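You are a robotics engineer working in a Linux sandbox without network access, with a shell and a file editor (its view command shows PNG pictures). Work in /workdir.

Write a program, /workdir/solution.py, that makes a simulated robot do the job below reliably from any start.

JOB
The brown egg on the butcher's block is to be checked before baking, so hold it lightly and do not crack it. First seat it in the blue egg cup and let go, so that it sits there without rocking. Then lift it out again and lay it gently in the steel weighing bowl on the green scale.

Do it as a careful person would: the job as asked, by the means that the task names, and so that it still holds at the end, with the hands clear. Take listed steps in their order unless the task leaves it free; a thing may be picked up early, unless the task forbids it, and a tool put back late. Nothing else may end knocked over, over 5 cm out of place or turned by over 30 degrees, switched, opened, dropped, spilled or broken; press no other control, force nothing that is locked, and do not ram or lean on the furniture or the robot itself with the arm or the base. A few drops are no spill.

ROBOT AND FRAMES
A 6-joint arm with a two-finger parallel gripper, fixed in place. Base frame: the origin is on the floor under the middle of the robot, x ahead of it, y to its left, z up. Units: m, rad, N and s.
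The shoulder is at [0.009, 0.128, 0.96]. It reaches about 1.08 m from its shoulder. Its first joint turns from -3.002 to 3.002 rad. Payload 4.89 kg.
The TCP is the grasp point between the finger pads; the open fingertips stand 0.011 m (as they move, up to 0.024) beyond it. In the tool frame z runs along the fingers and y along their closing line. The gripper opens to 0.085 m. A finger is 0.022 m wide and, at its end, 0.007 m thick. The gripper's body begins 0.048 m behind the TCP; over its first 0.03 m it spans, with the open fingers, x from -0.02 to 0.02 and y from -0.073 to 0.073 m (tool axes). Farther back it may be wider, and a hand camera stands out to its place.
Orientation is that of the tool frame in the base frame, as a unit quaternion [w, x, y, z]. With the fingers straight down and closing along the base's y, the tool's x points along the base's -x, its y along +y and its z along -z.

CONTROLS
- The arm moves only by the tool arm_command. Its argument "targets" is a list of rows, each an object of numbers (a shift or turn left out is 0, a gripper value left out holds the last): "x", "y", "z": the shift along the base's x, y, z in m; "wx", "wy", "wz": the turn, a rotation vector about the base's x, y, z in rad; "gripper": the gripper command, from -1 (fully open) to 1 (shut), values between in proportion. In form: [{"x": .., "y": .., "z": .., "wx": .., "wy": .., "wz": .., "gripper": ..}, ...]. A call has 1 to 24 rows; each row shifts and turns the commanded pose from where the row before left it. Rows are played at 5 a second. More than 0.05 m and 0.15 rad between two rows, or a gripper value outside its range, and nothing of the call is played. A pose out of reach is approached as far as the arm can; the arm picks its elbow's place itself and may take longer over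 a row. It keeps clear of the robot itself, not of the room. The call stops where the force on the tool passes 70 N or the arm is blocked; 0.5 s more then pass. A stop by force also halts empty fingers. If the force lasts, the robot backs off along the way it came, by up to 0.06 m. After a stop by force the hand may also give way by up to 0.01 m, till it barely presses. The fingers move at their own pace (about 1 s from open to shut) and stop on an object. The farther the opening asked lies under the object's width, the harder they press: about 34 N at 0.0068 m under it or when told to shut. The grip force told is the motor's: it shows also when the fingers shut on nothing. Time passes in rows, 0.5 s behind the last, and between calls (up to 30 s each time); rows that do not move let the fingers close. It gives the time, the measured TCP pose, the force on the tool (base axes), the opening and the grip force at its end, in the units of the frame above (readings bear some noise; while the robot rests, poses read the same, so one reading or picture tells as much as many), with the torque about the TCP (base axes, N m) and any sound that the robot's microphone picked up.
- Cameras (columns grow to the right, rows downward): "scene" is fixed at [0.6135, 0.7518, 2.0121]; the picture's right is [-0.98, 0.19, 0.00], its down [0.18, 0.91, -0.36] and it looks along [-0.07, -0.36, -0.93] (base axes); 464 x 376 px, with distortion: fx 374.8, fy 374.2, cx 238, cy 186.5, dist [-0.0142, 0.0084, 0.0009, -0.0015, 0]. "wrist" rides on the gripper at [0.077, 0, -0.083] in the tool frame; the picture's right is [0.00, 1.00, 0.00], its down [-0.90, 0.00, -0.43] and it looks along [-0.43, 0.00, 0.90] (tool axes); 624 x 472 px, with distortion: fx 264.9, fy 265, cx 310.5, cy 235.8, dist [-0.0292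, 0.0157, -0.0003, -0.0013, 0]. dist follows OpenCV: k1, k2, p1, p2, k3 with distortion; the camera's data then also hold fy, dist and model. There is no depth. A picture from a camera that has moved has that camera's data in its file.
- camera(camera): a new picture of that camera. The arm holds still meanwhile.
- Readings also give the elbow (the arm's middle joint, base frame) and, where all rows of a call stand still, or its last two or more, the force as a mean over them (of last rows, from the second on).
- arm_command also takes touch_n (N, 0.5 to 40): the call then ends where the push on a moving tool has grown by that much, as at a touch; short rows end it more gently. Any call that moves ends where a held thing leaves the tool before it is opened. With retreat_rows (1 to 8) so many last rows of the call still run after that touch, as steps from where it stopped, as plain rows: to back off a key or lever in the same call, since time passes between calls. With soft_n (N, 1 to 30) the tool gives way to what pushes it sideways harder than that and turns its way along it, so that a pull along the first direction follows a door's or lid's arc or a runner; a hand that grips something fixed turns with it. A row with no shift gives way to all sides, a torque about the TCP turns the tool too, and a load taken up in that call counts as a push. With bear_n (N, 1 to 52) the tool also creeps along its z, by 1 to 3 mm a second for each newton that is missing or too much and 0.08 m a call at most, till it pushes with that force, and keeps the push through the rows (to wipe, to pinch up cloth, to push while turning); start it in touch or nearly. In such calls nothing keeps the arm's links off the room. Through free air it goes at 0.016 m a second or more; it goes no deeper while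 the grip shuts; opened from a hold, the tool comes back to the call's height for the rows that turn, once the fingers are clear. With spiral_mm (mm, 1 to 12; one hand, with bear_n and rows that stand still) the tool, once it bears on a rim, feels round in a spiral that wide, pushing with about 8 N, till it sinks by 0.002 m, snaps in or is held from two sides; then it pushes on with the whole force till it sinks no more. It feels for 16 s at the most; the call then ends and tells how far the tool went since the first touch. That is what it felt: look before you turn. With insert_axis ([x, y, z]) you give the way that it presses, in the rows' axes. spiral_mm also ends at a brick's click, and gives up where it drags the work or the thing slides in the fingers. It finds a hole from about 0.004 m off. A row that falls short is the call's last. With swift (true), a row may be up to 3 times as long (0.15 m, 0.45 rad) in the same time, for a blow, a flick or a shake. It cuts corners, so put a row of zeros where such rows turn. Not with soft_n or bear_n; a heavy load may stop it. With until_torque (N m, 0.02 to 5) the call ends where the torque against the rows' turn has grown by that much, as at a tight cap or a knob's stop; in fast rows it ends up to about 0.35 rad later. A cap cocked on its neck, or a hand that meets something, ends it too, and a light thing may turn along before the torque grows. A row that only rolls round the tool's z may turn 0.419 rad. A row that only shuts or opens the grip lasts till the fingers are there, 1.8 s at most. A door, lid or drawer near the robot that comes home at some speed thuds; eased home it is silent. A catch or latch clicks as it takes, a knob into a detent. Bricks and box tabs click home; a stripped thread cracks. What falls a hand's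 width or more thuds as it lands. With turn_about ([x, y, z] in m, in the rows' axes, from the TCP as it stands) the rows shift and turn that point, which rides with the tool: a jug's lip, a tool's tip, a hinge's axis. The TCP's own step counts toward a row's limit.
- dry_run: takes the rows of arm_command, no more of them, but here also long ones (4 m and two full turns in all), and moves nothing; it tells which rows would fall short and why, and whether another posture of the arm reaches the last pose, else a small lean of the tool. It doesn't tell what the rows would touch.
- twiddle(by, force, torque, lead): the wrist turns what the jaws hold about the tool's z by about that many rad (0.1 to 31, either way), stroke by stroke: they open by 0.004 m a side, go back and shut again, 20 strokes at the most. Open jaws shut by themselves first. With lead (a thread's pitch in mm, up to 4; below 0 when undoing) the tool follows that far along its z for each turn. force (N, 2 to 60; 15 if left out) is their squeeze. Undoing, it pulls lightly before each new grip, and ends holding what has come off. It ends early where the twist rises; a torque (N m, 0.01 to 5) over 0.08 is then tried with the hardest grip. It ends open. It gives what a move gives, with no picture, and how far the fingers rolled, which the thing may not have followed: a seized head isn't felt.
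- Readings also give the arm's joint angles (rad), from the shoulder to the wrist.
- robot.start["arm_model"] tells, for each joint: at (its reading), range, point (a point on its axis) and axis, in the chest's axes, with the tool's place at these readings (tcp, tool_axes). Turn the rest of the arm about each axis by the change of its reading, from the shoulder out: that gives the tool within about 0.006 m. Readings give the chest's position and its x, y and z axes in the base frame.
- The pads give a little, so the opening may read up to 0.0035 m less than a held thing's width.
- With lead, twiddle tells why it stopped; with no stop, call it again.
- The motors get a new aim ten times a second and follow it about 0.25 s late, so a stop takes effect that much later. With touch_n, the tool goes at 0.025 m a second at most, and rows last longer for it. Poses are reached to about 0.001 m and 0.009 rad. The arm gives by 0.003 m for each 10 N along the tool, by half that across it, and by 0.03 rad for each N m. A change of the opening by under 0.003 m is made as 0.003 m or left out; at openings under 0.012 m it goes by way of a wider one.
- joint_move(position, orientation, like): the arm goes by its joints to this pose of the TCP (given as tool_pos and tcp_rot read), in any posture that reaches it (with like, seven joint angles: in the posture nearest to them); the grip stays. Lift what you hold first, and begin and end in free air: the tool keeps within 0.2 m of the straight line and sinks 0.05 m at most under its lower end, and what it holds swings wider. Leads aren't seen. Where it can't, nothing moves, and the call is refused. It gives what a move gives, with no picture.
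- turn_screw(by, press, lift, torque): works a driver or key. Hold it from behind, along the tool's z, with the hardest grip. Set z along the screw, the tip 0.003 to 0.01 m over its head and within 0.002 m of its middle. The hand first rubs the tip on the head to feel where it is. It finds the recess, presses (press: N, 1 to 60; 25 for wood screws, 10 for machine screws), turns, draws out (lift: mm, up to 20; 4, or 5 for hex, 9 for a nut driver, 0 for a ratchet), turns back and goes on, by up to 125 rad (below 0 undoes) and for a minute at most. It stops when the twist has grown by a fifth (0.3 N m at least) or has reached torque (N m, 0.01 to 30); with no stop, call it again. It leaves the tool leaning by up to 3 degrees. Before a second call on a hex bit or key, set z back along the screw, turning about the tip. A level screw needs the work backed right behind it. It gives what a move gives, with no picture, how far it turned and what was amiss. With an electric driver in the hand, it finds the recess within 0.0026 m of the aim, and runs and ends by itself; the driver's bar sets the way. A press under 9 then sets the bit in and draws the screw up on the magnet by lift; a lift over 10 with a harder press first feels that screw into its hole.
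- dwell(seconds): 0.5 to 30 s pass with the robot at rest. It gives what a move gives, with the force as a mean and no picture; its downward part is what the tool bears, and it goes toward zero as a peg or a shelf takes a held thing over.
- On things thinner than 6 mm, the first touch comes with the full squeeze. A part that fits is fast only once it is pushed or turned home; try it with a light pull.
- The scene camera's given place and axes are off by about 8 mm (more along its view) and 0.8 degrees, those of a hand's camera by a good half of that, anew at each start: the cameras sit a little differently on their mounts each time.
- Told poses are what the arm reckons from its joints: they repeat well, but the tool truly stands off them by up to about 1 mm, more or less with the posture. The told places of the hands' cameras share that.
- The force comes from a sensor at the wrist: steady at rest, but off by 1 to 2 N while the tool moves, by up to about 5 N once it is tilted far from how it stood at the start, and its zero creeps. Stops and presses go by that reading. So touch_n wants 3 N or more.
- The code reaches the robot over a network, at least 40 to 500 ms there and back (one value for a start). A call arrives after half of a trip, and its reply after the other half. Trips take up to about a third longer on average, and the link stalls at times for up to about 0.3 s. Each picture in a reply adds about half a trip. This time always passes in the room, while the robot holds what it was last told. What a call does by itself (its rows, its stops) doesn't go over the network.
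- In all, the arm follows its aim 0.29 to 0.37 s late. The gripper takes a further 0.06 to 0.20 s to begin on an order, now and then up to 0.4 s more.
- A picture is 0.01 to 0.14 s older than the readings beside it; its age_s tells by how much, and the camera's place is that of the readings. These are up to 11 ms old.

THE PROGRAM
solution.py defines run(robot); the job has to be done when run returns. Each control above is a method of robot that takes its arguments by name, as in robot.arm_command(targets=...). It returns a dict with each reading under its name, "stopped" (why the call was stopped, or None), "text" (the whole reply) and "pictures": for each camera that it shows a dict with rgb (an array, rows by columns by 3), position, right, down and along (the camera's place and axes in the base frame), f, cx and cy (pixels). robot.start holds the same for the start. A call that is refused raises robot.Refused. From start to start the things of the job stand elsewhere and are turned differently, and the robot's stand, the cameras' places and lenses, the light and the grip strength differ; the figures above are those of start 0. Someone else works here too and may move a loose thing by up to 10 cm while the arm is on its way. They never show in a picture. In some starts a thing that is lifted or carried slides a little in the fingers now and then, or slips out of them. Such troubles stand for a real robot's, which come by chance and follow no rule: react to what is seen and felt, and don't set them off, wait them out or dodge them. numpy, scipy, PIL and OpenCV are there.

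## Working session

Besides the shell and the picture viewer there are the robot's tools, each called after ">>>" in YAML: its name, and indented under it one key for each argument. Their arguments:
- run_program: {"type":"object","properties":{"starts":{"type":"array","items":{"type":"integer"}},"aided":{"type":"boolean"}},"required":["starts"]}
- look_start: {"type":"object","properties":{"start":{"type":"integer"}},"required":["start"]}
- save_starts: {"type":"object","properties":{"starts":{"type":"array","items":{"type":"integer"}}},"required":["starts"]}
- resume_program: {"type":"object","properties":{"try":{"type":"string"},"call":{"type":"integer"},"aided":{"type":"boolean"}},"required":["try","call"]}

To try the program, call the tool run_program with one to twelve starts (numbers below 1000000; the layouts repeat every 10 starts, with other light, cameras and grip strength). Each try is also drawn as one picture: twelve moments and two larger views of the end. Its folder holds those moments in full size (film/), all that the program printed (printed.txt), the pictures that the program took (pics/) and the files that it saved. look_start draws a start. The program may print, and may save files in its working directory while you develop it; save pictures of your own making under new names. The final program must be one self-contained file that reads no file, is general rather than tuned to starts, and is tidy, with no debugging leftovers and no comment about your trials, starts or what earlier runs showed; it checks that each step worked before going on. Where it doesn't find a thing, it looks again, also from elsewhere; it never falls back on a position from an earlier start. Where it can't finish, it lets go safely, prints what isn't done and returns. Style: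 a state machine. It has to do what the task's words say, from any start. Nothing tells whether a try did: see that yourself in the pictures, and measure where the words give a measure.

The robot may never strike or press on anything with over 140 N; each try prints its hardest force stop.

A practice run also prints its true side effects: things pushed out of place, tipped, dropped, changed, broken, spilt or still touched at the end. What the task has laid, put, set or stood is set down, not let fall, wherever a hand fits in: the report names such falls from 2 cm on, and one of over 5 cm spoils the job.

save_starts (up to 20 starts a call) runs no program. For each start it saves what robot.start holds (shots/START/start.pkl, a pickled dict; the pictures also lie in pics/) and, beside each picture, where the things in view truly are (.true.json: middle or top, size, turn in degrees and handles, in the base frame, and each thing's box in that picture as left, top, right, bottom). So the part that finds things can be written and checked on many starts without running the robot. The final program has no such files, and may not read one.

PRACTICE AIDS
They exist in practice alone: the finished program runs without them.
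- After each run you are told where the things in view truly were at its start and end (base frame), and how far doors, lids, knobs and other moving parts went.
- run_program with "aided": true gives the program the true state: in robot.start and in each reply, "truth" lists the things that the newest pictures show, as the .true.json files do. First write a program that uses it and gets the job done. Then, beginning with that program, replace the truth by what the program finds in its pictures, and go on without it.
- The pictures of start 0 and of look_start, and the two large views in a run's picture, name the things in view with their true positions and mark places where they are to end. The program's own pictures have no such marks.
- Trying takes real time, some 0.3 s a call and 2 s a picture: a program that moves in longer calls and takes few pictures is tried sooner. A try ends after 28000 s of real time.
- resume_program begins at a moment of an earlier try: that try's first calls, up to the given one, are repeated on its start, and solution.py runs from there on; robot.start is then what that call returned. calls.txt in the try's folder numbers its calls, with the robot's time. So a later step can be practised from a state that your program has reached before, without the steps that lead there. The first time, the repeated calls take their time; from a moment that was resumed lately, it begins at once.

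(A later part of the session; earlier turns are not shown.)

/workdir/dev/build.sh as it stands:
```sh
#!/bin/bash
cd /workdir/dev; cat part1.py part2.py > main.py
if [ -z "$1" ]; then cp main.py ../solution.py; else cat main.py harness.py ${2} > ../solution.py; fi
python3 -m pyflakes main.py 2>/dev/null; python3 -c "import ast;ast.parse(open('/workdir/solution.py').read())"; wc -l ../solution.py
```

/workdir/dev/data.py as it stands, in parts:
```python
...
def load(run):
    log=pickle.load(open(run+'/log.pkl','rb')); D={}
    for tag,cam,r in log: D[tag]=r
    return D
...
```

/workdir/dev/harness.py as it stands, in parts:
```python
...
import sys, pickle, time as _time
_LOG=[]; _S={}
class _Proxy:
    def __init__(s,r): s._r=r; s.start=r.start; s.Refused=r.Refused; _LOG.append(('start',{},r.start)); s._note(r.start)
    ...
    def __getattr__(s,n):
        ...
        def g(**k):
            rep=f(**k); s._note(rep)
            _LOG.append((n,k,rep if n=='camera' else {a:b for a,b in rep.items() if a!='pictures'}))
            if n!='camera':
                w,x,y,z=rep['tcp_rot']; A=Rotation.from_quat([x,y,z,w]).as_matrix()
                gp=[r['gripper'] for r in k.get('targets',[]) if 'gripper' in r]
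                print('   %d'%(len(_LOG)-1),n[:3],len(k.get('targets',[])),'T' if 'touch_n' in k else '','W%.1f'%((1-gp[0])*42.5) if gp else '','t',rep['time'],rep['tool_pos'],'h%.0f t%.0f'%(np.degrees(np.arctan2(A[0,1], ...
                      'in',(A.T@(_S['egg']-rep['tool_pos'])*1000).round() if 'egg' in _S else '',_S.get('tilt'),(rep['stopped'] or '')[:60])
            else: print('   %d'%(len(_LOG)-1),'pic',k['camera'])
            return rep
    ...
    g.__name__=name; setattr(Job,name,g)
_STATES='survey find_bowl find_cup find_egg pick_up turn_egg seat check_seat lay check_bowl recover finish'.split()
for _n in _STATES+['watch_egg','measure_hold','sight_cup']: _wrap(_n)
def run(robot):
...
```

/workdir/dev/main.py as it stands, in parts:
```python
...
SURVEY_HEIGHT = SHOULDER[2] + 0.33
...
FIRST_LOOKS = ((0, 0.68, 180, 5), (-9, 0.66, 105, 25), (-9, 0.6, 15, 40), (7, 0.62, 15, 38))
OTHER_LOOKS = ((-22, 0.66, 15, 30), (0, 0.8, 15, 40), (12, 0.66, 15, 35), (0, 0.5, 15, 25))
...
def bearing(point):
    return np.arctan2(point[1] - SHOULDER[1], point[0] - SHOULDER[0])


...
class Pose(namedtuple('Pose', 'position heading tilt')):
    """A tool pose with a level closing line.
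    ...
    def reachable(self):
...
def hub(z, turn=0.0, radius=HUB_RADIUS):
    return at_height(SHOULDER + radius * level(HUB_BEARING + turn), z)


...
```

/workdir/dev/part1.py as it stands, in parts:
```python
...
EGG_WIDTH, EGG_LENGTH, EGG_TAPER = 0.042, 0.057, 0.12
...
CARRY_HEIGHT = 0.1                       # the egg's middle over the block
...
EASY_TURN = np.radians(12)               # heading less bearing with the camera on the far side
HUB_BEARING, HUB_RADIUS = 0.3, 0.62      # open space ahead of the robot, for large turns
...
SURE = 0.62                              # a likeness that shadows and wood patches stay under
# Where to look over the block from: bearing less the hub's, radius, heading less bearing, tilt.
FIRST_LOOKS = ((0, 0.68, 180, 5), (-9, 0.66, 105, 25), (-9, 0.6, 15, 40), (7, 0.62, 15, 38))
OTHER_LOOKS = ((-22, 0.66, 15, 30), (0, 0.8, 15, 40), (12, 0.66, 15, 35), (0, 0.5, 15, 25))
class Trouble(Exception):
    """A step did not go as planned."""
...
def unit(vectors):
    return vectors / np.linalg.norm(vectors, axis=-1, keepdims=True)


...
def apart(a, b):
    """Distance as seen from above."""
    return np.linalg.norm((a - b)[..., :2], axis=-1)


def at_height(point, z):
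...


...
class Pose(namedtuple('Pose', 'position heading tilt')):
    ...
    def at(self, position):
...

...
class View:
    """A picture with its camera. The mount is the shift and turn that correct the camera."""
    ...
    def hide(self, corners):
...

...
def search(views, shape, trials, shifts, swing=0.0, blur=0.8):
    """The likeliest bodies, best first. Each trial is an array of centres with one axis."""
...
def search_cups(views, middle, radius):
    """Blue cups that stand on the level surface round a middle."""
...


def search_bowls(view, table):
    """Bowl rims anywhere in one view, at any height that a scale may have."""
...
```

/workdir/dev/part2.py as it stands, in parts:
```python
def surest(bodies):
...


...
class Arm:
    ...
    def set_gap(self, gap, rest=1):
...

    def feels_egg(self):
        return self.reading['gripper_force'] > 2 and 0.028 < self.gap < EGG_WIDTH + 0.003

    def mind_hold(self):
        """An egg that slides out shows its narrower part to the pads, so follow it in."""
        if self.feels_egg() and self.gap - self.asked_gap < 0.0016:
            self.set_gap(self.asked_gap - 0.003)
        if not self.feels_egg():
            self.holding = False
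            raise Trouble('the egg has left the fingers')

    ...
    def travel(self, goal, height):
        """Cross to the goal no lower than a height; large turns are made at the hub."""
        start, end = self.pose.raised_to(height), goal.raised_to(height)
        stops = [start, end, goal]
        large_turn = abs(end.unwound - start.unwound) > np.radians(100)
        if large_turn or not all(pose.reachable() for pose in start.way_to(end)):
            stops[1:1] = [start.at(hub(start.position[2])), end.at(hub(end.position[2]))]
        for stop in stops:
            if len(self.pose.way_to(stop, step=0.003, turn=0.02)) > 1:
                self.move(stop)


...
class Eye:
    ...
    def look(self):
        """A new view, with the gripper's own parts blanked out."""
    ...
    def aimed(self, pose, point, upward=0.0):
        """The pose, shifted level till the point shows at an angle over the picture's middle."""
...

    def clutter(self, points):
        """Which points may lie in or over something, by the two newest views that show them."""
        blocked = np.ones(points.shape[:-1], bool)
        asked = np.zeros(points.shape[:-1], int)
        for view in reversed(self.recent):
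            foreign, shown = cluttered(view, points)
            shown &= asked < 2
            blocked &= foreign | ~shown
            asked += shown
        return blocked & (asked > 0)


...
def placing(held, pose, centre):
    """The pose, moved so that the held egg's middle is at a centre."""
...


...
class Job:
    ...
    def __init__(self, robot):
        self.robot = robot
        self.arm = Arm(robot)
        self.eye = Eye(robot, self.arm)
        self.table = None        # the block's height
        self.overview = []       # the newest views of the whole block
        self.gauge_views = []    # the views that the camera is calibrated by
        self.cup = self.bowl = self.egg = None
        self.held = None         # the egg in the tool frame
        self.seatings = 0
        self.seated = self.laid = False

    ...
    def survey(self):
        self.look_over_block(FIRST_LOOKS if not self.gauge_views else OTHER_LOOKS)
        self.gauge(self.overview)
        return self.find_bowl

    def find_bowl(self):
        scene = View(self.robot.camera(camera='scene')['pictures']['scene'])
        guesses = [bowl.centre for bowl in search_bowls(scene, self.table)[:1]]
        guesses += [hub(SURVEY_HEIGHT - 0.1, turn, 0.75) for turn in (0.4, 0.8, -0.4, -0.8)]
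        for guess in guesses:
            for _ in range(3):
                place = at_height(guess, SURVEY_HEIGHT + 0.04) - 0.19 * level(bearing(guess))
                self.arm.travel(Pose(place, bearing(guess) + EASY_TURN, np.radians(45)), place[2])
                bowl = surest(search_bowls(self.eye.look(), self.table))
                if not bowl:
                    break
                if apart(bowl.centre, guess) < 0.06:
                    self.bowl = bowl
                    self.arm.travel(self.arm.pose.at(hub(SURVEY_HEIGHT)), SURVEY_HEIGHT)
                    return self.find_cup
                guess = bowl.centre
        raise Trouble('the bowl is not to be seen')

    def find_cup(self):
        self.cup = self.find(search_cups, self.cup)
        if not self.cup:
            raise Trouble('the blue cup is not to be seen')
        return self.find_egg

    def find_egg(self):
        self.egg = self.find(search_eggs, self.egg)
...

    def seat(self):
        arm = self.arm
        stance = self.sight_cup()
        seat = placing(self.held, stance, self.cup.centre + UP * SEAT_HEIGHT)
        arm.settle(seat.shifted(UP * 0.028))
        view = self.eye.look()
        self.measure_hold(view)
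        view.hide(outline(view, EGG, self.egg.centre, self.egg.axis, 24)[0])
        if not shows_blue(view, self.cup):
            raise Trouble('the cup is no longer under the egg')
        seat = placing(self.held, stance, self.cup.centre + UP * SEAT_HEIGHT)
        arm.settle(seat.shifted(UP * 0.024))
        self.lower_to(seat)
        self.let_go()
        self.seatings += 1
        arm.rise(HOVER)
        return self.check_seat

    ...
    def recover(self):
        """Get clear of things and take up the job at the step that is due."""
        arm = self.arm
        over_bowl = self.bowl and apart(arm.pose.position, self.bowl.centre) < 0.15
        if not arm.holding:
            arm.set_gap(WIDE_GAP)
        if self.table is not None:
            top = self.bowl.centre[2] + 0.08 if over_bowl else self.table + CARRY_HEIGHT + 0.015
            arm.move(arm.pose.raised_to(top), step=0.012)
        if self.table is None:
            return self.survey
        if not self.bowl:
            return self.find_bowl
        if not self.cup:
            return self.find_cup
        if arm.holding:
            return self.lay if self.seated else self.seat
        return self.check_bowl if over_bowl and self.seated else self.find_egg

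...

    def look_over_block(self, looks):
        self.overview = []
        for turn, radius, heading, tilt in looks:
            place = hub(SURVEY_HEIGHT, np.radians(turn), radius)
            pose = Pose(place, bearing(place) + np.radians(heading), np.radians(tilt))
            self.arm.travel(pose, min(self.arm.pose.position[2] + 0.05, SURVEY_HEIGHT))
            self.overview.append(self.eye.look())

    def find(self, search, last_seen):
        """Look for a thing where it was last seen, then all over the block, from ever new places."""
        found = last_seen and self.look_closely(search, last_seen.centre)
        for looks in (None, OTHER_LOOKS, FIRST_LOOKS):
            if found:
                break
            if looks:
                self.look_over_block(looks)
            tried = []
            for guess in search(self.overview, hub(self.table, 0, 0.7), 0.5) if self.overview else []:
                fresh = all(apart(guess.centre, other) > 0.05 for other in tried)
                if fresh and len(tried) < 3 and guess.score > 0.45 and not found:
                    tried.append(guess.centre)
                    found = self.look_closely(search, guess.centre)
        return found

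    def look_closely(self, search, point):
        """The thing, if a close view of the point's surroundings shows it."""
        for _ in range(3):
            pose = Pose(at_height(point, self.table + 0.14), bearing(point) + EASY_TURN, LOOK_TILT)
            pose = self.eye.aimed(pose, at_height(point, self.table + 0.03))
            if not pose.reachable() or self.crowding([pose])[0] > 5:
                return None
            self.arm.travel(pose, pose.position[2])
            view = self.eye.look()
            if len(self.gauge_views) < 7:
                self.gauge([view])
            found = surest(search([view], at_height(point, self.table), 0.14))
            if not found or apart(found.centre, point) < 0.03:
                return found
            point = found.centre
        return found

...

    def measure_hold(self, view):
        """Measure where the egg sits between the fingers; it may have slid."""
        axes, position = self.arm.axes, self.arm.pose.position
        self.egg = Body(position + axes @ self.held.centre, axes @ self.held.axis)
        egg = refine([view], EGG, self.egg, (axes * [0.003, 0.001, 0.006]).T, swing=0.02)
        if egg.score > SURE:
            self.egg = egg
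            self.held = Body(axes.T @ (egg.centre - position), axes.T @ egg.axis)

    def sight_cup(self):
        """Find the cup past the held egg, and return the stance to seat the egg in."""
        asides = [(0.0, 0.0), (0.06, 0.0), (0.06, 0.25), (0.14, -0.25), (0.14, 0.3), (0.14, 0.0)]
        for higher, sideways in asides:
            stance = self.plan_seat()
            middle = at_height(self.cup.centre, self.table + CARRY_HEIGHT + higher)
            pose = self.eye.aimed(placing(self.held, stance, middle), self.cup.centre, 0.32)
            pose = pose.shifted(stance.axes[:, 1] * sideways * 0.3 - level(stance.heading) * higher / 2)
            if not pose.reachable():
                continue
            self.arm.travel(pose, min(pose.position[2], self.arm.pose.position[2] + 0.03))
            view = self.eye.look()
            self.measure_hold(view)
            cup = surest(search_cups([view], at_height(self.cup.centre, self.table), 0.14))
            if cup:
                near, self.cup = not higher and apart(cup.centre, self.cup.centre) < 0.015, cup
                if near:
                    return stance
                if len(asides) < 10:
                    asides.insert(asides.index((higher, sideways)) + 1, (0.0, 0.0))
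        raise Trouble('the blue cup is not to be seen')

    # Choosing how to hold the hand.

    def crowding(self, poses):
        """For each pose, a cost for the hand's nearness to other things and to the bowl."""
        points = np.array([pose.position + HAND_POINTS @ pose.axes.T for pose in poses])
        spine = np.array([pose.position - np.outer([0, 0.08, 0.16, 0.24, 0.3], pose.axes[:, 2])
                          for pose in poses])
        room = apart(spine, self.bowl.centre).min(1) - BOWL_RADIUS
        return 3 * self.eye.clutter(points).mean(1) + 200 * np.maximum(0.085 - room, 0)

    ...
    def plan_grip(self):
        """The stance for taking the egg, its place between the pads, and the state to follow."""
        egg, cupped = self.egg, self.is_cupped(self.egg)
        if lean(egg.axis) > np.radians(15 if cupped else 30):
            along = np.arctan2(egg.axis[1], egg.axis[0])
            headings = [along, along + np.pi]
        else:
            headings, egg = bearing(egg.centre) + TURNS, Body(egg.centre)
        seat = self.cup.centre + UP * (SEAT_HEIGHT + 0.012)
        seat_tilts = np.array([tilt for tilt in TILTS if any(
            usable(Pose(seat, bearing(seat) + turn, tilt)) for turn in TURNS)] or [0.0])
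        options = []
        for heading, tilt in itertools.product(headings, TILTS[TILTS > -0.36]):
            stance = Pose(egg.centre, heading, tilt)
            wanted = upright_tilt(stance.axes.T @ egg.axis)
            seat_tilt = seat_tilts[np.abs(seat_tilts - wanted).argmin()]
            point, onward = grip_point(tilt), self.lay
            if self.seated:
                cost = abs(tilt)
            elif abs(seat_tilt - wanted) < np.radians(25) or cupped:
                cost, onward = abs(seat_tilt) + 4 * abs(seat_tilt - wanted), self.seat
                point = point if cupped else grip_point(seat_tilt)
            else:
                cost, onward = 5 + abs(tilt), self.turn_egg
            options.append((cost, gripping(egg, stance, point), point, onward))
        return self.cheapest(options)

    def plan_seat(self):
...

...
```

```bash
cd /workdir && cut -c1-210 runs/010_start20/out.txt
```

```text
== survey
   1 arm 11   t 3.0 [0.652, 0.183, 1.3117] h-180 t-0 F [0.0, 0.0, 0.0] 0.0852 0.0 in [-288.  305.  364.] 0 
   2 arm 4   t 4.8 [0.6523, 0.1833, 1.2905] h-163 t5 F [0.1, -0.5, 0.5] 0.0852 0.1 in [-392.  209.  310.] 0 
   3 arm 3   t 6.4 [0.6991, 0.1975, 1.2891] h-163 t5 F [-0.1, 0.0, -0.2] 0.0852 0.0 in [-344.  206.  313.] 0 
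 > survey table None None None  held None true egg [0.939 0.489 0.948] 0
survey: the arm fell short (None)
== recover
   4 arm 2  W62.0 t 8.1 [0.6992, 0.1975, 1.289] h-163 t5 F [-0.3, 0.0, 0.0] 0.0624 0.0 in [-344.  206.  313.] 0 
 > recover table None None None  held None true egg [0.939 0.489 0.948] 0
== survey
   5 arm 3   t 9.6 [0.6526, 0.1837, 1.2901] h-163 t5 F [0.5, -0.4, -0.4] 0.0624 0.1 in [-392.  206.  310.] 0 
   6 arm 3   t 11.0 [0.6993, 0.1974, 1.2896] h-163 t5 F [-0.2, -0.1, 0.1] 0.0624 0.1 in [-342.  207.  315.] 0 
 > survey table None None None  held None true egg [0.939 0.489 0.948] 0
survey: the arm fell short (None)
== recover
   7 arm 2  W62.0 t 12.3 [0.6993, 0.1976, 1.2891] h-163 t5 F [0.0, -0.3, 0.1] 0.0624 0.0 in [-344.  207.  313.] 0 
 > recover table None None None  held None true egg [0.939 0.489 0.948] 0
== survey
   8 arm 3   t 13.8 [0.6524, 0.1834, 1.2902] h-163 t5 F [0.0, -0.2, -0.4] 0.0624 0.0 in [-393.  206.  310.] 0 
   9 arm 3   t 15.3 [0.6994, 0.1977, 1.2894] h-163 t5 F [0.3, -0.3, 0.4] 0.0624 0.1 in [-341.  209.  314.] 0 
 > survey table None None None  held None true egg [0.939 0.489 0.948] 0
survey: the arm fell short (None)
== recover
   10 arm 2  W62.0 t 16.6 [0.6993, 0.1977, 1.2893] h-163 t5 F [-0.3, -0.5, 0.4] 0.0624 0.1 in [-341.  209.  314.] 0 
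 > recover table None None None  held None true egg [0.939 0.489 0.948] 0
== survey
   11 arm 3   t 18.1 [0.6527, 0.1834, 1.29] h-163 t5 F [0.3, -0.2, 0.0] 0.0624 0.1 in [-390.  209.  311.] 0 
   12 arm 3   t 19.6 [0.699, 0.1976, 1.2892] h-163 t5 F [-0.1, -0.2, 0.3] 0.0624 0.0 in [-343.  208.  313.] 0 
 > survey table None None None  held None true egg [0.939 0.489 0.948] 0
survey: the arm fell short (None)
== recover
   13 arm 2  W62.0 t 20.9 [0.699, 0.1976, 1.2892] h-163 t5 F [-0.3, -0.1, 0.2] 0.0624 0.1 in [-343.  208.  313.] 0 
 > recover table None None None  held None true egg [0.939 0.489 0.948] 0
== survey
   14 arm 3   t 22.4 [0.6524, 0.1833, 1.2903] h-163 t5 F [0.2, 0.0, -0.5] 0.0624 0.1 in [-392.  207.  311.] 0 
   15 arm 3   t 23.7 [0.6993, 0.1978, 1.2895] h-163 t5 F [0.1, -0.5, 0.2] 0.0624 0.0 in [-342.  208.  314.] 0 
 > survey table None None None  held None true egg [0.939 0.489 0.948] 0
survey: the arm fell short (None)
== recover
   16 arm 2  W62.0 t 25.1 [0.6992, 0.1978, 1.289] h-163 t5 F [0.1, -0.5, 0.4] 0.0624 0.0 in [-342.  208.  314.] 0 
 > recover table None None None  held None true egg [0.939 0.489 0.948] 0
== survey
   17 arm 3   t 26.6 [0.6525, 0.183, 1.29] h-163 t5 F [0.3, -0.1, 0.2] 0.0624 0.0 in [-391.  208.  311.] 0 
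   18 arm 3   t 27.9 [0.6995, 0.1977, 1.2888] h-163 t5 F [-0.2, 0.0, -0.6] 0.0624 0.1 in [-341.  208.  314.] 0 
 > survey table None None None  held None true egg [0.939 0.489 0.948] 0
survey: the arm fell short (None)
== recover
   19 arm 2  W62.0 t 29.2 [0.6991, 0.1975, 1.289] h-163 t5 F [-0.2, -0.2, -0.5] 0.0624 0.1 in [-342.  208.  314.] 0 
 > recover table None None None  held None true egg [0.939 0.489 0.948] 0
== survey
   20 arm 3   t 30.7 [0.6521, 0.1837, 1.2896] h-163 t5 F [0.0, 0.0, -0.2] 0.0624 0.1 in [-391.  206.  311.] 0 
   21 arm 4   t 32.2 [0.6993, 0.1972, 1.2889] h-163 t5 F [-0.5, 0.1, -0.1] 0.0624 0.1 in [-342.  207.  314.] 0 
 > survey table None None None  held None true egg [0.939 0.489 0.948] 0
survey: the arm fell short (None)
== recover
   22 arm 2  W62.0 t 33.5 [0.6991, 0.1971, 1.289] h-163 t5 F [-0.2, -0.3, -0.3] 0.0624 0.0 in [-342.  207.  314.] 0 
 > recover table None None None  held None true egg [0.939 0.489 0.948] 0
== survey
   23 arm 3   t 35.0 [0.6524, 0.1843, 1.2903] h-163 t5 F [0.3, -0.4, -0.3] 0.0624 0.1 in [-391.  206.  310.] 0 
   24 arm 3   t 36.4 [0.6996, 0.1978, 1.29] h-163 t5 F [0.3, -0.5, 0.2] 0.0624 0.2 in [-341.  208.  315.] 0 
 > survey table None None None  held None true egg [0.939 0.489 0.948] 0
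survey: the arm fell short (None)
== recover
   25 arm 2  W62.0 t 37.7 [0.6995, 0.1976, 1.2897] h-163 t5 F [0.2, 0.0, -0.4] 0.0624 0.0 in [-342.  207.  315.] 0 
 > recover table None None None  held None true egg [0.939 0.489 0.948] 0
== finish
   26 arm 3   t 39.2 [0.6523, 0.183, 1.29] h-163 t5 F [0.3, 0.0, -0.2] 0.0624 0.0 in [-393.  209.  308.] 0 
   27 arm 14   t 42.9 [0.6518, 0.1833, 1.2896] h110 t23 F [-0.6, -0.5, -0.2] 0.0624 0.0 in [ 43. 373. 390.] 0 
   28 arm 13   t 46.4 [0.6527, 0.1825, 1.2902] h29 t40 F [0.2, 1.3, -0.3] 0.0624 0.1 in [  86. -125.  520.] 0 
Not done: the egg was neither seated in the blue cup nor laid in the bowl.
 > finish table None None None  held None true egg [0.939 0.489 0.948] 0
OFFSET [ 514. -226. -260.]
```

```bash
cd /workdir/dev && cat > t_survey.py <<'EOF'
import sys,glob,json,pickle; sys.path.insert(0,'.')
from main import *
import main
rows=[]
for s in range(10):
    f=glob.glob(f'../shots/{s}/pics/*scene*.true.json') or glob.glob(f'../shots/{s}/*scene*.true.json')
    t=json.load(open(f[0])); t=t if isinstance(t,list) else t.get('things',t)
    print(s,[(x['name'][:9],np.round(x.get('centre',x.get('top')),2).tolist()) for x in t if x['name'] in('egg','egg cup','scale bowl') or 'cloth' in x['name'] or 'espr' in x['name']])
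def P(turn,radius,heading,tilt,z=SURVEY_HEIGHT):
    place=hub(z,np.radians(turn),radius); return Pose(place,bearing(place)+np.radians(heading),np.radians(tilt))
for l in FIRST_LOOKS+OTHER_LOOKS:
    print(l,P(*l).reachable(),[round(r,2) for r in np.arange(.4,.95,.01) if P(l[0],r,l[2],l[3]).reachable()][-1:])
for h in (180,140,105,60,15):
    print(h,[(t,[round(r,2) for r in np.arange(.3,.99,.01) if P(0,r,h,t).reachable()][-1:]) for t in (-20,-10,0,10,20,30,40)])
EOF
python3 t_survey.py | sed 's/np.float64//g'
```

```text
0 [('egg', [0.94, 0.49, 0.95]), ('egg cup', [0.66, 0.41, 0.94]), ('scale bow', [0.42, 0.72, 1.14]), ('dark gree', [0.42, 0.44, 0.96])]
1 [('egg', [0.6, 0.22, 0.95]), ('egg cup', [0.65, 0.34, 0.94]), ('scale bow', [0.38, 0.72, 1.14])]
2 [('egg', [0.69, 0.49, 0.95]), ('egg cup', [0.57, 0.18, 0.94]), ('scale bow', [0.42, 0.62, 1.14]), ('dark gree', [0.42, 0.34, 0.96])]
3 [('egg', [0.76, 0.32, 0.95]), ('egg cup', [0.68, 0.42, 0.94]), ('scale bow', [0.48, 0.72, 1.14]), ('dark gree', [0.47, 0.44, 0.96])]
4 [('egg', [0.7, 0.3, 0.95]), ('egg cup', [0.74, 0.42, 0.94]), ('scale bow', [0.48, 0.66, 1.14]), ('dark gree', [0.47, 0.39, 0.96])]
5 [('egg', [0.88, 0.33, 0.95]), ('egg cup', [0.97, 0.09, 0.94]), ('scale bow', [0.48, 0.66, 1.14]), ('dark gree', [0.47, 0.39, 0.96])]
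6 [('egg', [0.74, 0.29, 0.95]), ('egg cup', [0.55, 0.01, 0.94]), ('scale bow', [0.48, 0.66, 1.14])]
7 [('egg', [0.65, 0.3, 0.95]), ('egg cup', [0.93, 0.2, 0.94]), ('scale bow', [0.48, 0.66, 1.14]), ('dark gree', [0.47, 0.39, 0.96])]
8 [('egg', [0.86, 0.41, 0.95]), ('egg cup', [0.62, 0.3, 0.94]), ('scale bow', [0.42, 0.66, 1.14]), ('dark gree', [0.42, 0.39, 0.96])]
9 [('egg', [0.78, 0.47, 0.95]), ('egg cup', [0.71, 0.09, 0.94]), ('scale bow', [0.42, 0.66, 1.14])]
(0, 0.68, 180, 5) False [(0.63)]
(-9, 0.66, 105, 25) False [(0.62)]
(-9, 0.6, 15, 40) True [(0.89)]
(7, 0.62, 15, 38) True [(0.88)]
(-22, 0.66, 15, 30) True [(0.84)]
(0, 0.8, 15, 40) True [(0.89)]
(12, 0.66, 15, 35) True [(0.86)]
(0, 0.5, 15, 25) True [(0.81)]
180 [(-20, [(0.78)]), (-10, [(0.72)]), (0, [(0.66)]), (10, [(0.6)]), (20, [(0.55)]), (30, [(0.51)]), (40, [(0.48)])]
140 [(-20, [(0.76)]), (-10, [(0.71)]), (0, [(0.66)]), (10, [(0.61)]), (20, [(0.57)]), (30, [(0.54)]), (40, [(0.51)])]
105 [(-20, [(0.7)]), (-10, [(0.68)]), (0, [(0.66)]), (10, [(0.64)]), (20, [(0.63)]), (30, [(0.61)]), (40, [(0.6)])]
60 [(-20, [(0.61)]), (-10, [(0.64)]), (0, [(0.66)]), (10, [(0.69)]), (20, [(0.72)]), (30, [(0.75)]), (40, [(0.79)])]
15 [(-20, [(0.56)]), (-10, [(0.61)]), (0, [(0.66)]), (10, [(0.72)]), (20, [(0.78)]), (30, [(0.84)]), (40, [(0.89)])]
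```

```bash
cd /workdir && ls runs/010_start41 runs/010_start41/pics | head -50; cat dev/mont.py; cut -c1-200 runs/010_start41/out.txt | sed -n 28,90p
```

```text
runs/010_start41:
calls.txt
film
film.png
log2.pkl
out.txt
pics
printed.txt
solution.py

runs/010_start41/pics:
000_scene.json
000_scene.png
000_wrist.json
000_wrist.png
022_wrist.json
022_wrist.png
027_wrist.json
027_wrist.png
032_wrist.json
032_wrist.png
034_wrist.json
034_wrist.png
035_scene.json
035_scene.png
039_wrist.json
039_wrist.png
043_wrist.json
043_wrist.png
046_wrist.json
046_wrist.png
050_wrist.json
050_wrist.png
055_wrist.json
055_wrist.png
064_wrist.json
064_wrist.png
068_wrist.json
068_wrist.png
078_wrist.json
078_wrist.png
080_wrist.json
080_wrist.png
084_wrist.json
084_wrist.png
088_wrist.json
088_wrist.png
103_wrist.json
103_wrist.png
113_wrist.json
import sys,cv2,numpy as np,os
def mont(ims,cols,out,scale=1):
    h=max(i.shape[0] for i in ims); w=max(i.shape[1] for i in ims)
    ims=[cv2.copyMakeBorder(i,0,h-i.shape[0],0,w-i.shape[1],0) for i in ims]
    while len(ims)%cols: ims.append(ims[0]*0)
    m=np.vstack([np.hstack(ims[i:i+cols]) for i in range(0,len(ims),cols)])
    if scale!=1: m=cv2.resize(m,None,fx=scale,fy=scale,interpolation=cv2.INTER_AREA if scale<1 else cv2.INTER_CUBIC)
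    cv2.imwrite(out,m)
if __name__=='__main__':
    cols=int(sys.argv[1]); sc=float(sys.argv[2]); ims=[]
    for f in sys.argv[3:]:
        im=cv2.imread(f); cv2.putText(im,os.path.basename(f)[:-4],(5,22),0,.7,(0,255,255),2); ims.append(im)
    mont(ims,cols,'/workdir/v/m.png',sc)
   12 arm 3   t 18.8 [0.653, 0.1836, 1.2904] h-163 t5 F [-0.2, 0.0, 0.8] 0.0626 0.2 in [  8.  52. 344.] 0 
   13 arm 3   t 20.0 [0.6989, 0.1982, 1.2897] h-163 t5 F [0.1, 0.0, 0.2] 0.0626 0.0 in [ 57.  52. 348.] 0 
 > survey table None None None  held None true egg [0.602 0.223 0.948] 0
survey: the arm fell short (None)
== recover
   14 arm 2  W62.0 t 21.1 [0.6985, 0.198, 1.2896] h-163 t5 F [0.2, 0.1, 0.6] 0.0626 0.0 in [ 55.  51. 348.] 0 
 > recover table None None None  held None true egg [0.602 0.223 0.948] 0
== survey
   15 arm 3   t 22.4 [0.6527, 0.1832, 1.2896] h-163 t5 F [0.2, 0.3, 1.1] 0.0626 0.1 in [  7.  52. 344.] 0 
   16 arm 3   t 23.6 [0.7009, 0.1985, 1.2888] h-163 t5 F [-0.1, 0.1, 0.5] 0.0626 0.0 in [ 59.  53. 347.] 0 
   17 arm 2   t 24.5 [0.702, 0.1983, 1.2879] h-163 t5 F [-0.3, 0.0, 1.5] 0.0626 0.0 in [ 61.  53. 346.] 0 
   18 pic wrist
   19 arm 3   t 26.1 [0.6526, 0.1836, 1.2903] h-163 t4 F [-0.5, -0.3, 1.2] 0.0626 0.0 in [ 10.  54. 344.] 0 
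   20 arm 14   t 29.6 [0.6523, 0.1832, 1.2901] h113 t25 F [-0.8, 0.0, -0.4] 0.0626 0.1 in [-94. -30. 334.] 0 
   21 arm 5   t 31.5 [0.7121, 0.094, 1.2896] h113 t25 F [0.0, 0.2, 0.1] 0.0626 0.1 in [  5. -52. 378.] 0 
   22 pic wrist
   23 arm 5   t 33.4 [0.6531, 0.1835, 1.2904] h113 t25 F [-0.3, -0.1, -0.1] 0.0626 0.0 in [-93. -31. 334.] 0 
   24 arm 15   t 37.1 [0.6517, 0.1828, 1.2906] h23 t40 F [-0.4, -0.3, 0.9] 0.0626 0.1 in [-244.  -56.  242.] 0 
   25 arm 5   t 38.8 [0.6538, 0.0864, 1.2905] h23 t40 F [-0.7, -0.5, 0.5] 0.0626 0.1 in [-214. -146.  267.] 0 
   26 pic wrist
   27 arm 7   t 41.1 [0.626, 0.254, 1.2892] h39 t38 F [-0.7, -0.3, 0.7] 0.0626 0.1 in [-240.    9.  245.] 0 
   28 pic wrist
 > survey table 0.9196 None None  held None true egg [0.602 0.223 0.948] 0
== find_bowl
   29 pic scene
   30 arm 3   t 44.5 [0.6261, 0.2537, 1.3305] h39 t38 F [-0.3, -0.1, -0.3] 0.0626 0.1 in [-266.    8.  278.] 0 
   31 arm 16   t 48.4 [0.2959, 0.5417, 1.3305] h79 t45 F [-0.4, 0.2, -0.9] 0.0626 0.1 in [-449.  363.   94.] 0 
   32 pic wrist
   33 arm 18   t 62.0 [0.6533, 0.1828, 1.2896] h79 t45 F [-1.5, 0.1, -0.1] 0.0626 0.0 in [-221.  -58.  262.] 0 
 > find_bowl table 0.9196 None None bowl[[0.5 0.2 0.2] sc0.86 lean0] held None true egg [0.602 0.223 0.948] 0
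== find_cup
   34 arm 10   t 65.1 [0.5997, 0.2977, 1.0591] h42 t40 F [-0.8, 0.0, 1.1] 0.0626 0.0 in [-108.   57.   54.] 0 
   35 pic wrist
 > find_cup table 0.9191 None cup[[ 0.2  0.3 -1.2] sc0.97 lean0]  held None true egg [0.602 0.223 0.948] 0
== find_egg
   36 arm 6   t 73.6 [0.5499, 0.1884, 1.059] h34 t40 F [-0.4, -0.2, 0.2] 0.0626 0.0 in [-23.   1. 125.] 0 
   37 pic wrist
 > find_egg table 0.919 egg[[-0.2 -0.1 -0.2] sc0.89 lean6] cup[[ 0.2  0.3 -1.2] sc0.97 lean0]  held None true egg [0.602 0.223 0.948] 0
== pick_up
   38 arm 1  W62.0 t 76.7 [0.5498, 0.1883, 1.059] h34 t40 F [-0.3, 0.0, 0.1] 0.0626 0.0 in [-23.   1. 125.] 0 
   39 arm 7   t 78.8 [0.6008, 0.2225, 1.0137] h35 t0 F [-0.7, -0.1, 0.9] 0.0626 0.2 in [ 1.  0. 66.] 0 
   40 pic wrist
 > watch_egg table 0.919 egg[[ 0.6  0.1 -0.4] sc0.87 lean0] cup[[ 0.2  0.3 -1.2] sc0.97 lean0]  held None true egg [0.602 0.223 0.948] 0
   41 arm 2   t 80.1 [0.6032, 0.2231, 1.0035] h34 t0 F [-0.3, 0.6, 1.5] 0.0626 0.1 in [-1. -1. 55.] 0 
   42 arm 2   t 81.2 [0.6021, 0.2234, 1.0026] h34 t0 F [-0.6, -0.2, 1.4] 0.0626 0.1 in [-0.  0. 55.] 0 
   43 arm 10 T  t 84.0 [0.6031, 0.2233, 0.9588] h34 t0 F [0.0, -0.3, 1.0] 0.0626 0.0 in [-1. -0. 11.] 0 
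   44 pic wrist
 > watch_egg table 0.919 egg[[ 0.4  0.5 -0.6] sc0.93 lean0] cup[[ 0.2  0.3 -1.2] sc0.97 lean0]  held None true egg [0.602 0.223 0.948] 0
   45 arm 2   t 85.3 [0.603, 0.2233, 0.9578] h35 t0 F [-0.2, 0.3, 1.1] 0.0626 0.0 in [-1. -0. 10.] 0 
   46 arm 2   t 86.4 [0.6021, 0.2233, 0.9579] h34 t0 F [-0.1, 0.0, 1.3] 0.0626 0.1 in [-0.  0. 10.] 0 
   47 arm 2  W45.0 t 88.0 [0.6021, 0.2233, 0.9579] h34 t0 F [0.1, -0.1, 0.8] 0.0452 0.1 in [-0.  0. 10.] 0 
   48 arm 3  W39.0 t 94.1 [0.6021, 0.2233, 0.958] h34 t0 F [0.1, -0.4, 0.9] 0.0422 4.8 in [ 0. -1. 10.] 1 
   49 arm 4   t 95.6 [0.6022, 0.2238, 0.9933] h34 t0 F [0.1, 0.2, -0.1] 0.0422 5.4 in [-0. -0.  9.] 1 
   50 arm 4   t 97.1 [0.6017, 0.2224, 1.0294] h35 t0 F [-0.1, -0.4, -0.3] 0.0422 5.1 in [-0. -1.  9.] 1 
 > pick_up table 0.919 egg[[  1.4   0.5 -72.6] sc0.93 lean0] cup[[ 0.2  0.3 -1.2] sc0.97 lean0]  held [ 0.3  0.  10.6] true egg [0.601 0.223 1.02 ] 1
== seat
   51 arm 4   t 98.8 [0.6041, 0.302, 1.0296] h42 t0 F [-0.2, 0.6, -0.2] 0.0422 5.6 in [-0. -0. 10.] 1 
   52 pic wrist
 > measure_hold table 0.919 egg[[-0.2  0.1 -1.1] sc0.85 lean1] cup[[ 0.2  0.3 -1.2] sc0.97 lean0]  held [-0.2 -0.2 10.7] true egg [0.604 0.302 1.02 ] 1
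 > sight_cup table 0.919 egg[[-0.2  0.1 -1.1] sc0.85 lean1] cup[[0.  0.5 0.3] sc0.96 lean0]  held [-0.2 -0.2 10.7] true egg [0.604 0.302 1.02 ] 1
   53 arm 5   t 100.8 [0.6485, 0.3401, 1.0187] h42 t0 F [-0.4, 0.0, 0.0] 0.0422 5.0 in [-0. -0. 10.] 1 
   54 arm 2   t 101.9 [0.6486, 0.34, 1.0196] h42 t-0 F [-0.1, -0.6, -0.2] 0.0422 5.0 in [-0. -0. 10.] 1 
   55 pic wrist
```

```bash
cd /workdir && P=runs/010_start41/pics; python3 dev/mont.py 3 0.7 $P/000_scene.png $P/022_wrist.png $P/027_wrist.png $P/032_wrist.png $P/034_wrist.png $P/039_wrist.png $P/043_wrist.png $P/064_wrist.png $P/078_wrist.png
```

```text
(no output)
```

View /workdir/v/m.png

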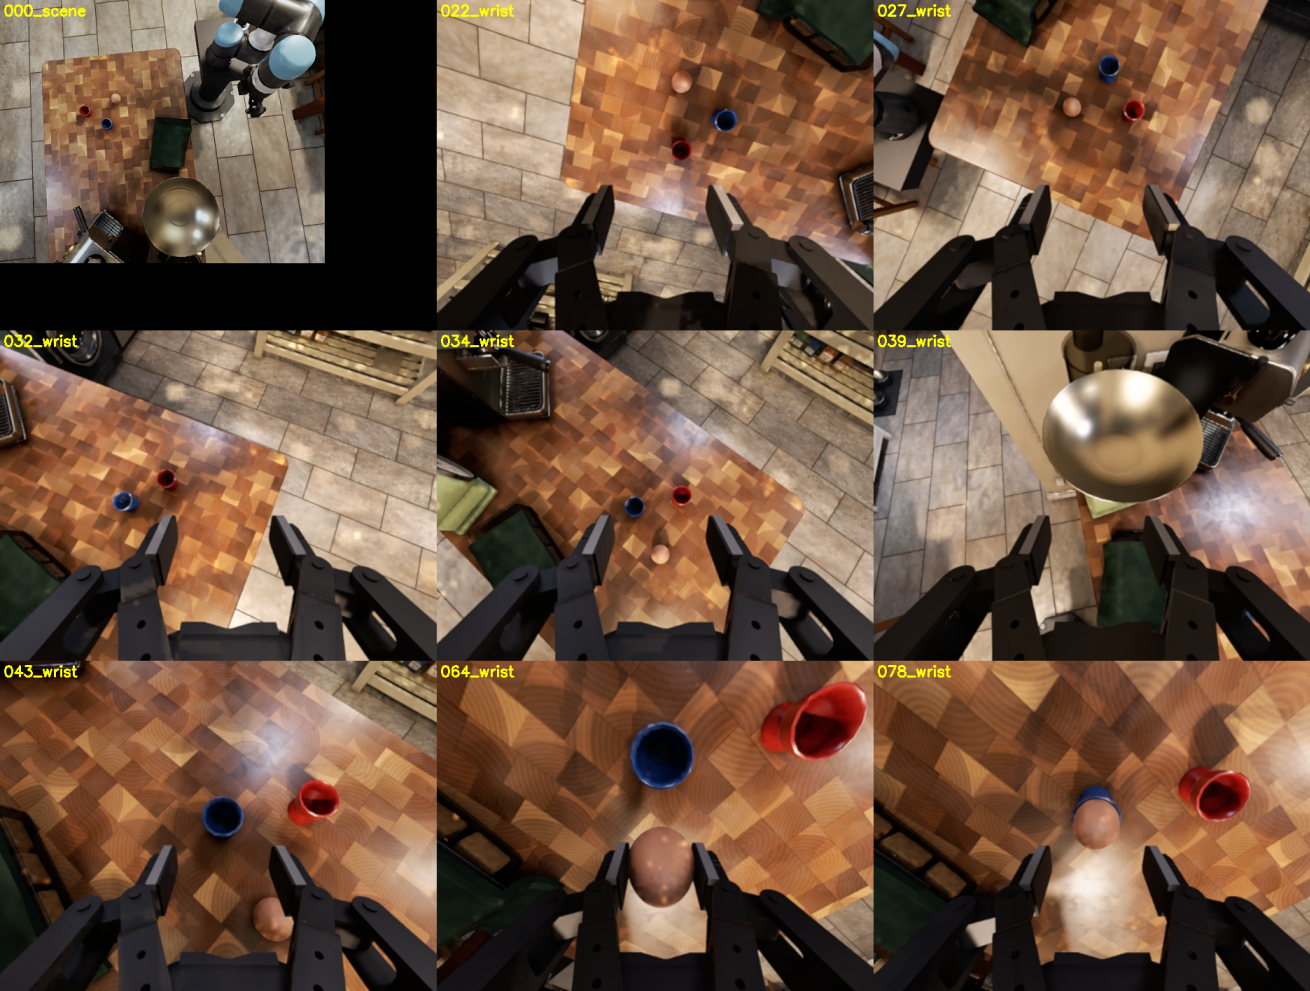

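```bash
cd /workdir && python3 - <<'EOF'
import pickle,glob,re,collections
L=pickle.load(open('runs/006_start27/log.pkl','rb'))
print(L[5][2].keys())
c=collections.Counter()
for f in sorted(glob.glob('runs/00[3-9]_start*/log.pkl')):
    L=pickle.load(open(f,'rb'))
    for e in L:
        r=e[2] if len(e)>2 else None
        if not isinstance(r,dict): continue
        t=r.get('text','')
        for line in t.split('\n'):
            if re.search('sound|heard|thud|crack|click|held',line,re.I) and 'truth' not in line: c[(f[5:16],re.sub(r'[-\d.]+','#',line)[:200])]+=1
for k,v in c.items(): print(v,k)
EOF
python3 - <<'EOF'
import pickle
L=pickle.load(open('/workdir/runs/010_start41/log2.pkl','rb'))
for i in (47,48,49): print(L[i][1], L[i][2]['text'][:330].replace('\n',' | '), '\n')
EOF
```

```text
dict_keys(['stopped', 'text', 'taken', 'truth', 'pictures'])
{'targets': [{'gripper': -0.0588235294117645}, {}]} time: 88.0 | tool_pos: [0.6021, 0.2233, 0.9579] | tcp_rot: [0.0, 0.955, 0.296, 0.0] | wrist_force: [0.1, -0.1, 0.8] | mean force: [-0.06, -0.11, 0.87] | moment: [0.0, 0.02, 0.0] | finger_gap: 0.0452 | gripper_force: 0.1 | joint angles: [0.161, 0.279, 0.0, 1.737, 2.016, 1.569, 2.7] | elbow: [0.1741, 0.026, 1.369] | joints allow a turn about the tool 

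{'targets': [{'gripper': 0.08235294117647063}, {}, {}]} time: 94.1 | tool_pos: [0.6021, 0.2233, 0.958] | tcp_rot: [0.0, 0.955, 0.296, 0.0] | wrist_force: [0.1, -0.4, 0.9] | mean force: [0.07, -0.13, 1.01] | moment: [0.03, 0.0, 0.01] | finger_gap: 0.0422 | gripper_force: 4.8 | joint angles: [0.161, 0.279, 0.0, 1.737, 2.016, 1.571, 2.7] | elbow: [0.1741, 0.026, 1.369] | joints allow a turn about the tool' 

{'targets': [{'x': 0.0, 'y': 0.0, 'z': 0.011925516690741489, 'wx': 0.0, 'wy': 0.0, 'wz': 6.016560034123866e-17}, {'x': 0.0, 'y': 0.0, 'z': 0.0119255166907416, 'wx': 0.0, 'wy': 0.0, 'wz': 0.0}, {'x': 0.0, 'y': 0.0, 'z': 0.011925516690741489, 'wx': 0.0, 'wy': 0.0, 'wz': 0.0}, {}]} time: 95.6 | tool_pos: [0.6022, 0.2238, 0.9933] | tcp_rot: [0.0, 0.955, 0.296, 0.0] | wrist_force: [0.1, 0.2, -0.1] | moment: [-0.04, 0.02, -0.01] | finger_gap: 0.0422 | gripper_force: 5.4 | joint angles: [0.161, 0.246, 0.0, 1.681, 1.927, 1.569, 2.7] | elbow: [0.1612, 0.023, 1.3719] | joints allow a turn about the tool's z of: [0.349, -5.76] | ches 
```

```bash
cd /workdir && python3 - <<'EOF'
import pickle,glob,re,collections
L=pickle.load(open('/workdir/runs/010_start41/log2.pkl','rb'))
print(L[48][2].keys()); print(L[48][2]['text'][330:900].replace('\n',' | '))
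c=collections.Counter()
for f in sorted(glob.glob('runs/*/log.pkl')):
    L=pickle.load(open(f,'rb')); prev=None
    for e in L:
        r=e[2] if len(e)>2 else None
        if not isinstance(r,dict): continue
        for k in r:
            if k not in ('stopped','text','taken','truth','pictures'): c[k]+=1
        if r.get('stopped'): c[re.sub(r'[-\d.]+','#',r['stopped'])[:160]]+=1
        for k in ('sound','sounds','heard'):
            if k in r: print(f,r[k])
for k,v in c.items(): print(v,k)
EOF
grep -h "W39" runs/010_start*/out.txt | cut -c1-150; grep -i -h "sound\|thud\|crack" runs/*/calls.txt runs/*/printed.txt | head
```

```text
dict_keys(['stopped', 'text', 'time', 'tool_pos', 'tcp_rot', 'wrist_force', 'mean force', 'moment', 'finger_gap', 'gripper_force', 'joint angles', 'elbow', "joints allow a turn about the tool's z of", 'chest position', 'chest axes', 'truth'])
s z of: [0.349, -5.76] | chest position: [-0.0001, 0.0001, 0.9598] | chest axes: [[1.0, 0.0, 0.0], [0.0, 1.0, 0.0], [0.0, 0.0, 1.0]]
21 time
21 tool_pos
21 tcp_rot
21 wrist_force
21 moment
21 finger_gap
21 gripper_force
21 joint angles
21 elbow
21 chest position
21 chest axes
21 arm_model
208 read
   47 arm 3  W39.0 t 101.6 [0.8802, 0.3254, 0.9616] h34 t20 F [0.2, -0.4, -0.1] 0.0429 19.3 in [-4. -1. 13.] 1 
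   78 arm 3  W39.0 t 152.7 [0.9717, 0.0854, 0.9924] h27 t20 F [0.3, 0.6, -0.2] 0.0424 17.1 in [-5.  0. 12.] 5 
   48 arm 3  W39.0 t 94.1 [0.6021, 0.2233, 0.958] h34 t0 F [0.1, -0.4, 0.9] 0.0422 4.8 in [ 0. -1. 10.] 1 
   78 arm 3  W39.0 t 135.2 [0.6464, 0.3419, 0.9906] h112 t0 F [0.3, 0.8, 0.4] 0.0408 4.6 in [-2. -0. 11.] 6 
```

```bash
cd /workdir/dev && cp part1.py part1_v1.py && cp part2.py part2_v1.py && python3 - <<'EOF'
p=open('part1.py').read()
p=p.replace("FIRST_LOOKS = ((0, 0.68, 180, 5), (-9, 0.66, 105, 25), (-9, 0.6, 15, 40), (7, 0.62, 15, 38))",
            "FIRST_LOOKS = ((0, 0.64, 180, -4), (-9, 0.6, 105, 25), (-9, 0.6, 15, 40), (7, 0.62, 15, 38))")
open('part1.py','w').write(p)
p=open('part2.py').read()
def rep(a,b,n=1):
    global p
    assert p.count(a)==n,(p.count(a),a)
    p=p.replace(a,b)
rep('''        return self.reading['gripper_force'] > 2 and 0.028 < self.gap < EGG_WIDTH + 0.003
''','''        return self.reading['gripper_force'] > 1.5 and 0.028 < self.gap < EGG_WIDTH + 0.003
''')
rep('''        if self.feels_egg() and self.gap - self.asked_gap < 0.0016:
            self.set_gap(self.asked_gap - 0.003)
''','''        if self.gap - self.asked_gap < 0.0014 or self.reading['gripper_force'] < 3:
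            self.set_gap(self.asked_gap - 0.003)
''')
rep("stops[1:1] = [start.at(hub(start.position[2])), end.at(hub(end.position[2]))]",
    "stops[1:1] = [start.at(hub(height)), end.at(hub(height))]")
rep('''    def clutter(self, points):
        """Which points may lie in or over something, by the two newest views that show them."""
''','''    def clutter(self, points, target=None):
        """Which points may lie in or over something, by the two newest views that show them.

        The thing at the target, which the hand is meant to go to, does not count.
        """
''')
rep('''            shown &= asked < 2
''','''            shown &= asked < 2
            if target is not None:
                miss = np.cross(unit(points - view.place), target - view.place)
                shown &= np.linalg.norm(miss, axis=-1) > 0.042
''')
rep('''        return 3 * self.eye.clutter(points).mean(1) + 200''','''        clutter = self.eye.clutter(points, at_height(poses[0].position, self.table + 0.035))
        return 3 * clutter.mean(1) + 200''')
rep('''        self.overview = []       # the newest views of the whole block
''','''        self.tours = itertools.cycle((FIRST_LOOKS, OTHER_LOOKS))
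        self.overview = []       # the newest views of the whole block
''')
rep('''        self.look_over_block(FIRST_LOOKS if not self.gauge_views else OTHER_LOOKS)
''','''        self.look_over_block()
''')
rep('''    def look_over_block(self, looks):
        self.overview = []
        for turn, radius, heading, tilt in looks:
''','''    def look_over_block(self):
        self.overview = []
        for turn, radius, heading, tilt in next(self.tours):
''')
rep('''        for looks in (None, OTHER_LOOKS, FIRST_LOOKS):
            if found:
                break
            if looks:
                self.look_over_block(looks)
            tried = []
            for guess in search(self.overview, hub(self.table, 0, 0.7), 0.5) if self.overview else []:
''','''        for attempt in range(3):
            if found:
                break
            if attempt or not self.overview:
                self.look_over_block()
            tried = []
            for guess in search(self.overview, hub(self.table, 0, 0.7), 0.5):
''')
a=p.index('    def find_bowl(self):'); b=p.index('    def find_cup(self):')
p=p[:a]+'''    def find_bowl(self):
        scene = View(self.robot.camera(camera='scene')['pictures']['scene'])
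        turns = [bearing(bowl.centre) - HUB_BEARING for bowl in search_bowls(scene, self.table)[:1]]
        for turn in turns + [0.4, 0.8, -0.4, -0.8]:
            for _ in range(3):
                place = hub(SURVEY_HEIGHT + 0.04, np.clip(turn, -1, 1), 0.58)
                self.arm.travel(Pose(place, bearing(place) + EASY_TURN, np.radians(45)), place[2])
                bowl = surest(search_bowls(self.eye.look(), self.table))
                if not bowl:
                    break
                turn = bearing(bowl.centre) - HUB_BEARING
                if abs(bearing(bowl.centre) - bearing(place)) < 0.15:
                    self.bowl = bowl
                    self.arm.travel(self.arm.pose.at(hub(SURVEY_HEIGHT)), SURVEY_HEIGHT)
                    return self.find_cup
        raise Trouble('the bowl is not to be seen')

'''+p[b:]
rep('''        self.cup = self.find(search_cups, self.cup)
        if not self.cup:
            raise Trouble('the blue cup is not to be seen')
        return self.find_egg
''','''        cup = self.find(search_cups, self.cup)
        if not cup:
            raise Trouble('the blue cup is not to be seen')
        self.cup = cup
        return self.sight_cup if self.arm.holding else self.find_egg
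''')
a=p.index('    def sight_cup(self):'); b=p.index('    # Choosing how to hold the hand.')
p=p[:a]+p[b:]
rep('''    def seat(self):
        arm = self.arm
        stance = self.sight_cup()
        seat =''','''    def sight_cup(self):
        """Carry the egg to just short of the cup, and measure both in one picture."""
        middle = at_height(self.cup.centre, self.table + CARRY_HEIGHT)
        pose = self.eye.aimed(placing(self.held, self.plan_seat(), middle), self.cup.centre, 0.32)
        self.arm.travel(pose, pose.position[2])
        view = self.eye.look()
        self.measure_hold(view)
        cup = surest(search_cups([view], at_height(self.cup.centre, self.table), 0.14))
        if not cup:
            return self.find_cup
        shift, self.cup = apart(cup.centre, self.cup.centre), cup
        return self.seat if shift < 0.015 else self.sight_cup

    def seat(self):
        arm, stance = self.arm, self.arm.pose
        seat =''')
rep("cost, onward = abs(seat_tilt) + 4 * abs(seat_tilt - wanted), self.seat\n","cost, onward = abs(seat_tilt) + 4 * abs(seat_tilt - wanted), self.sight_cup\n")
rep("return self.lay if self.seated else self.seat\n","return self.lay if self.seated else self.sight_cup\n")
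rep("pose = self.eye.aimed(pose, at_height(point, self.table + 0.03))","pose = self.eye.aimed(pose, at_height(point, self.table + 0.03), 0.3 * self.arm.holding)")
rep('''        self.measure_hold(view)
        view.hide(''','''        self.measure_hold(view, least=0.002)
        view.hide(''')
rep('''    def measure_hold(self, view):
        """Measure where the egg sits between the fingers; it may have slid."""''','''    def measure_hold(self, view, least=0.0):
        """Measure where the egg sits between the fingers; take note if it slid by at least so much."""''')
rep("        if egg.score > SURE:\n            self.egg = egg\n","        if egg.score > SURE and np.linalg.norm(egg.centre - self.egg.centre) >= least:\n            self.egg = egg\n")
open('part2.py','w').write(p)
h=open('harness.py').read()
h=h.replace("turn_egg seat check_seat","turn_egg sight_cup seat check_seat").replace("['watch_egg','measure_hold','sight_cup']","['watch_egg','measure_hold']")
h=h.replace("(rep['stopped'] or '')[:60])","(rep['stopped'] or '')[:60],*[f'{a}={b}' for a,b in rep.items() if a not in _KNOWN])")
h=h.replace("_LOG=[]; _S={}","_LOG=[]; _S={}\n_KNOWN={'stopped','text','time','tool_pos','tcp_rot','wrist_force','mean force','moment','finger_gap','gripper_force','joint angles','elbow',\"joints allow a turn about the tool's z of\",'chest position','chest axes','truth','pictures'}")
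open('harness.py','w').write(h)
EOF
./build.sh h; python3 t_survey.py | sed 's/np.float64//g' | sed -n 11,18p
```

```text
1112 ../solution.py
(0, 0.64, 180, -4) True [(0.68)]
(-9, 0.6, 105, 25) True [(0.62)]
(-9, 0.6, 15, 40) True [(0.89)]
(7, 0.62, 15, 38) True [(0.88)]
(-22, 0.66, 15, 30) True [(0.84)]
(0, 0.8, 15, 40) True [(0.89)]
(12, 0.66, 15, 35) True [(0.86)]
(0, 0.5, 15, 25) True [(0.81)]
```

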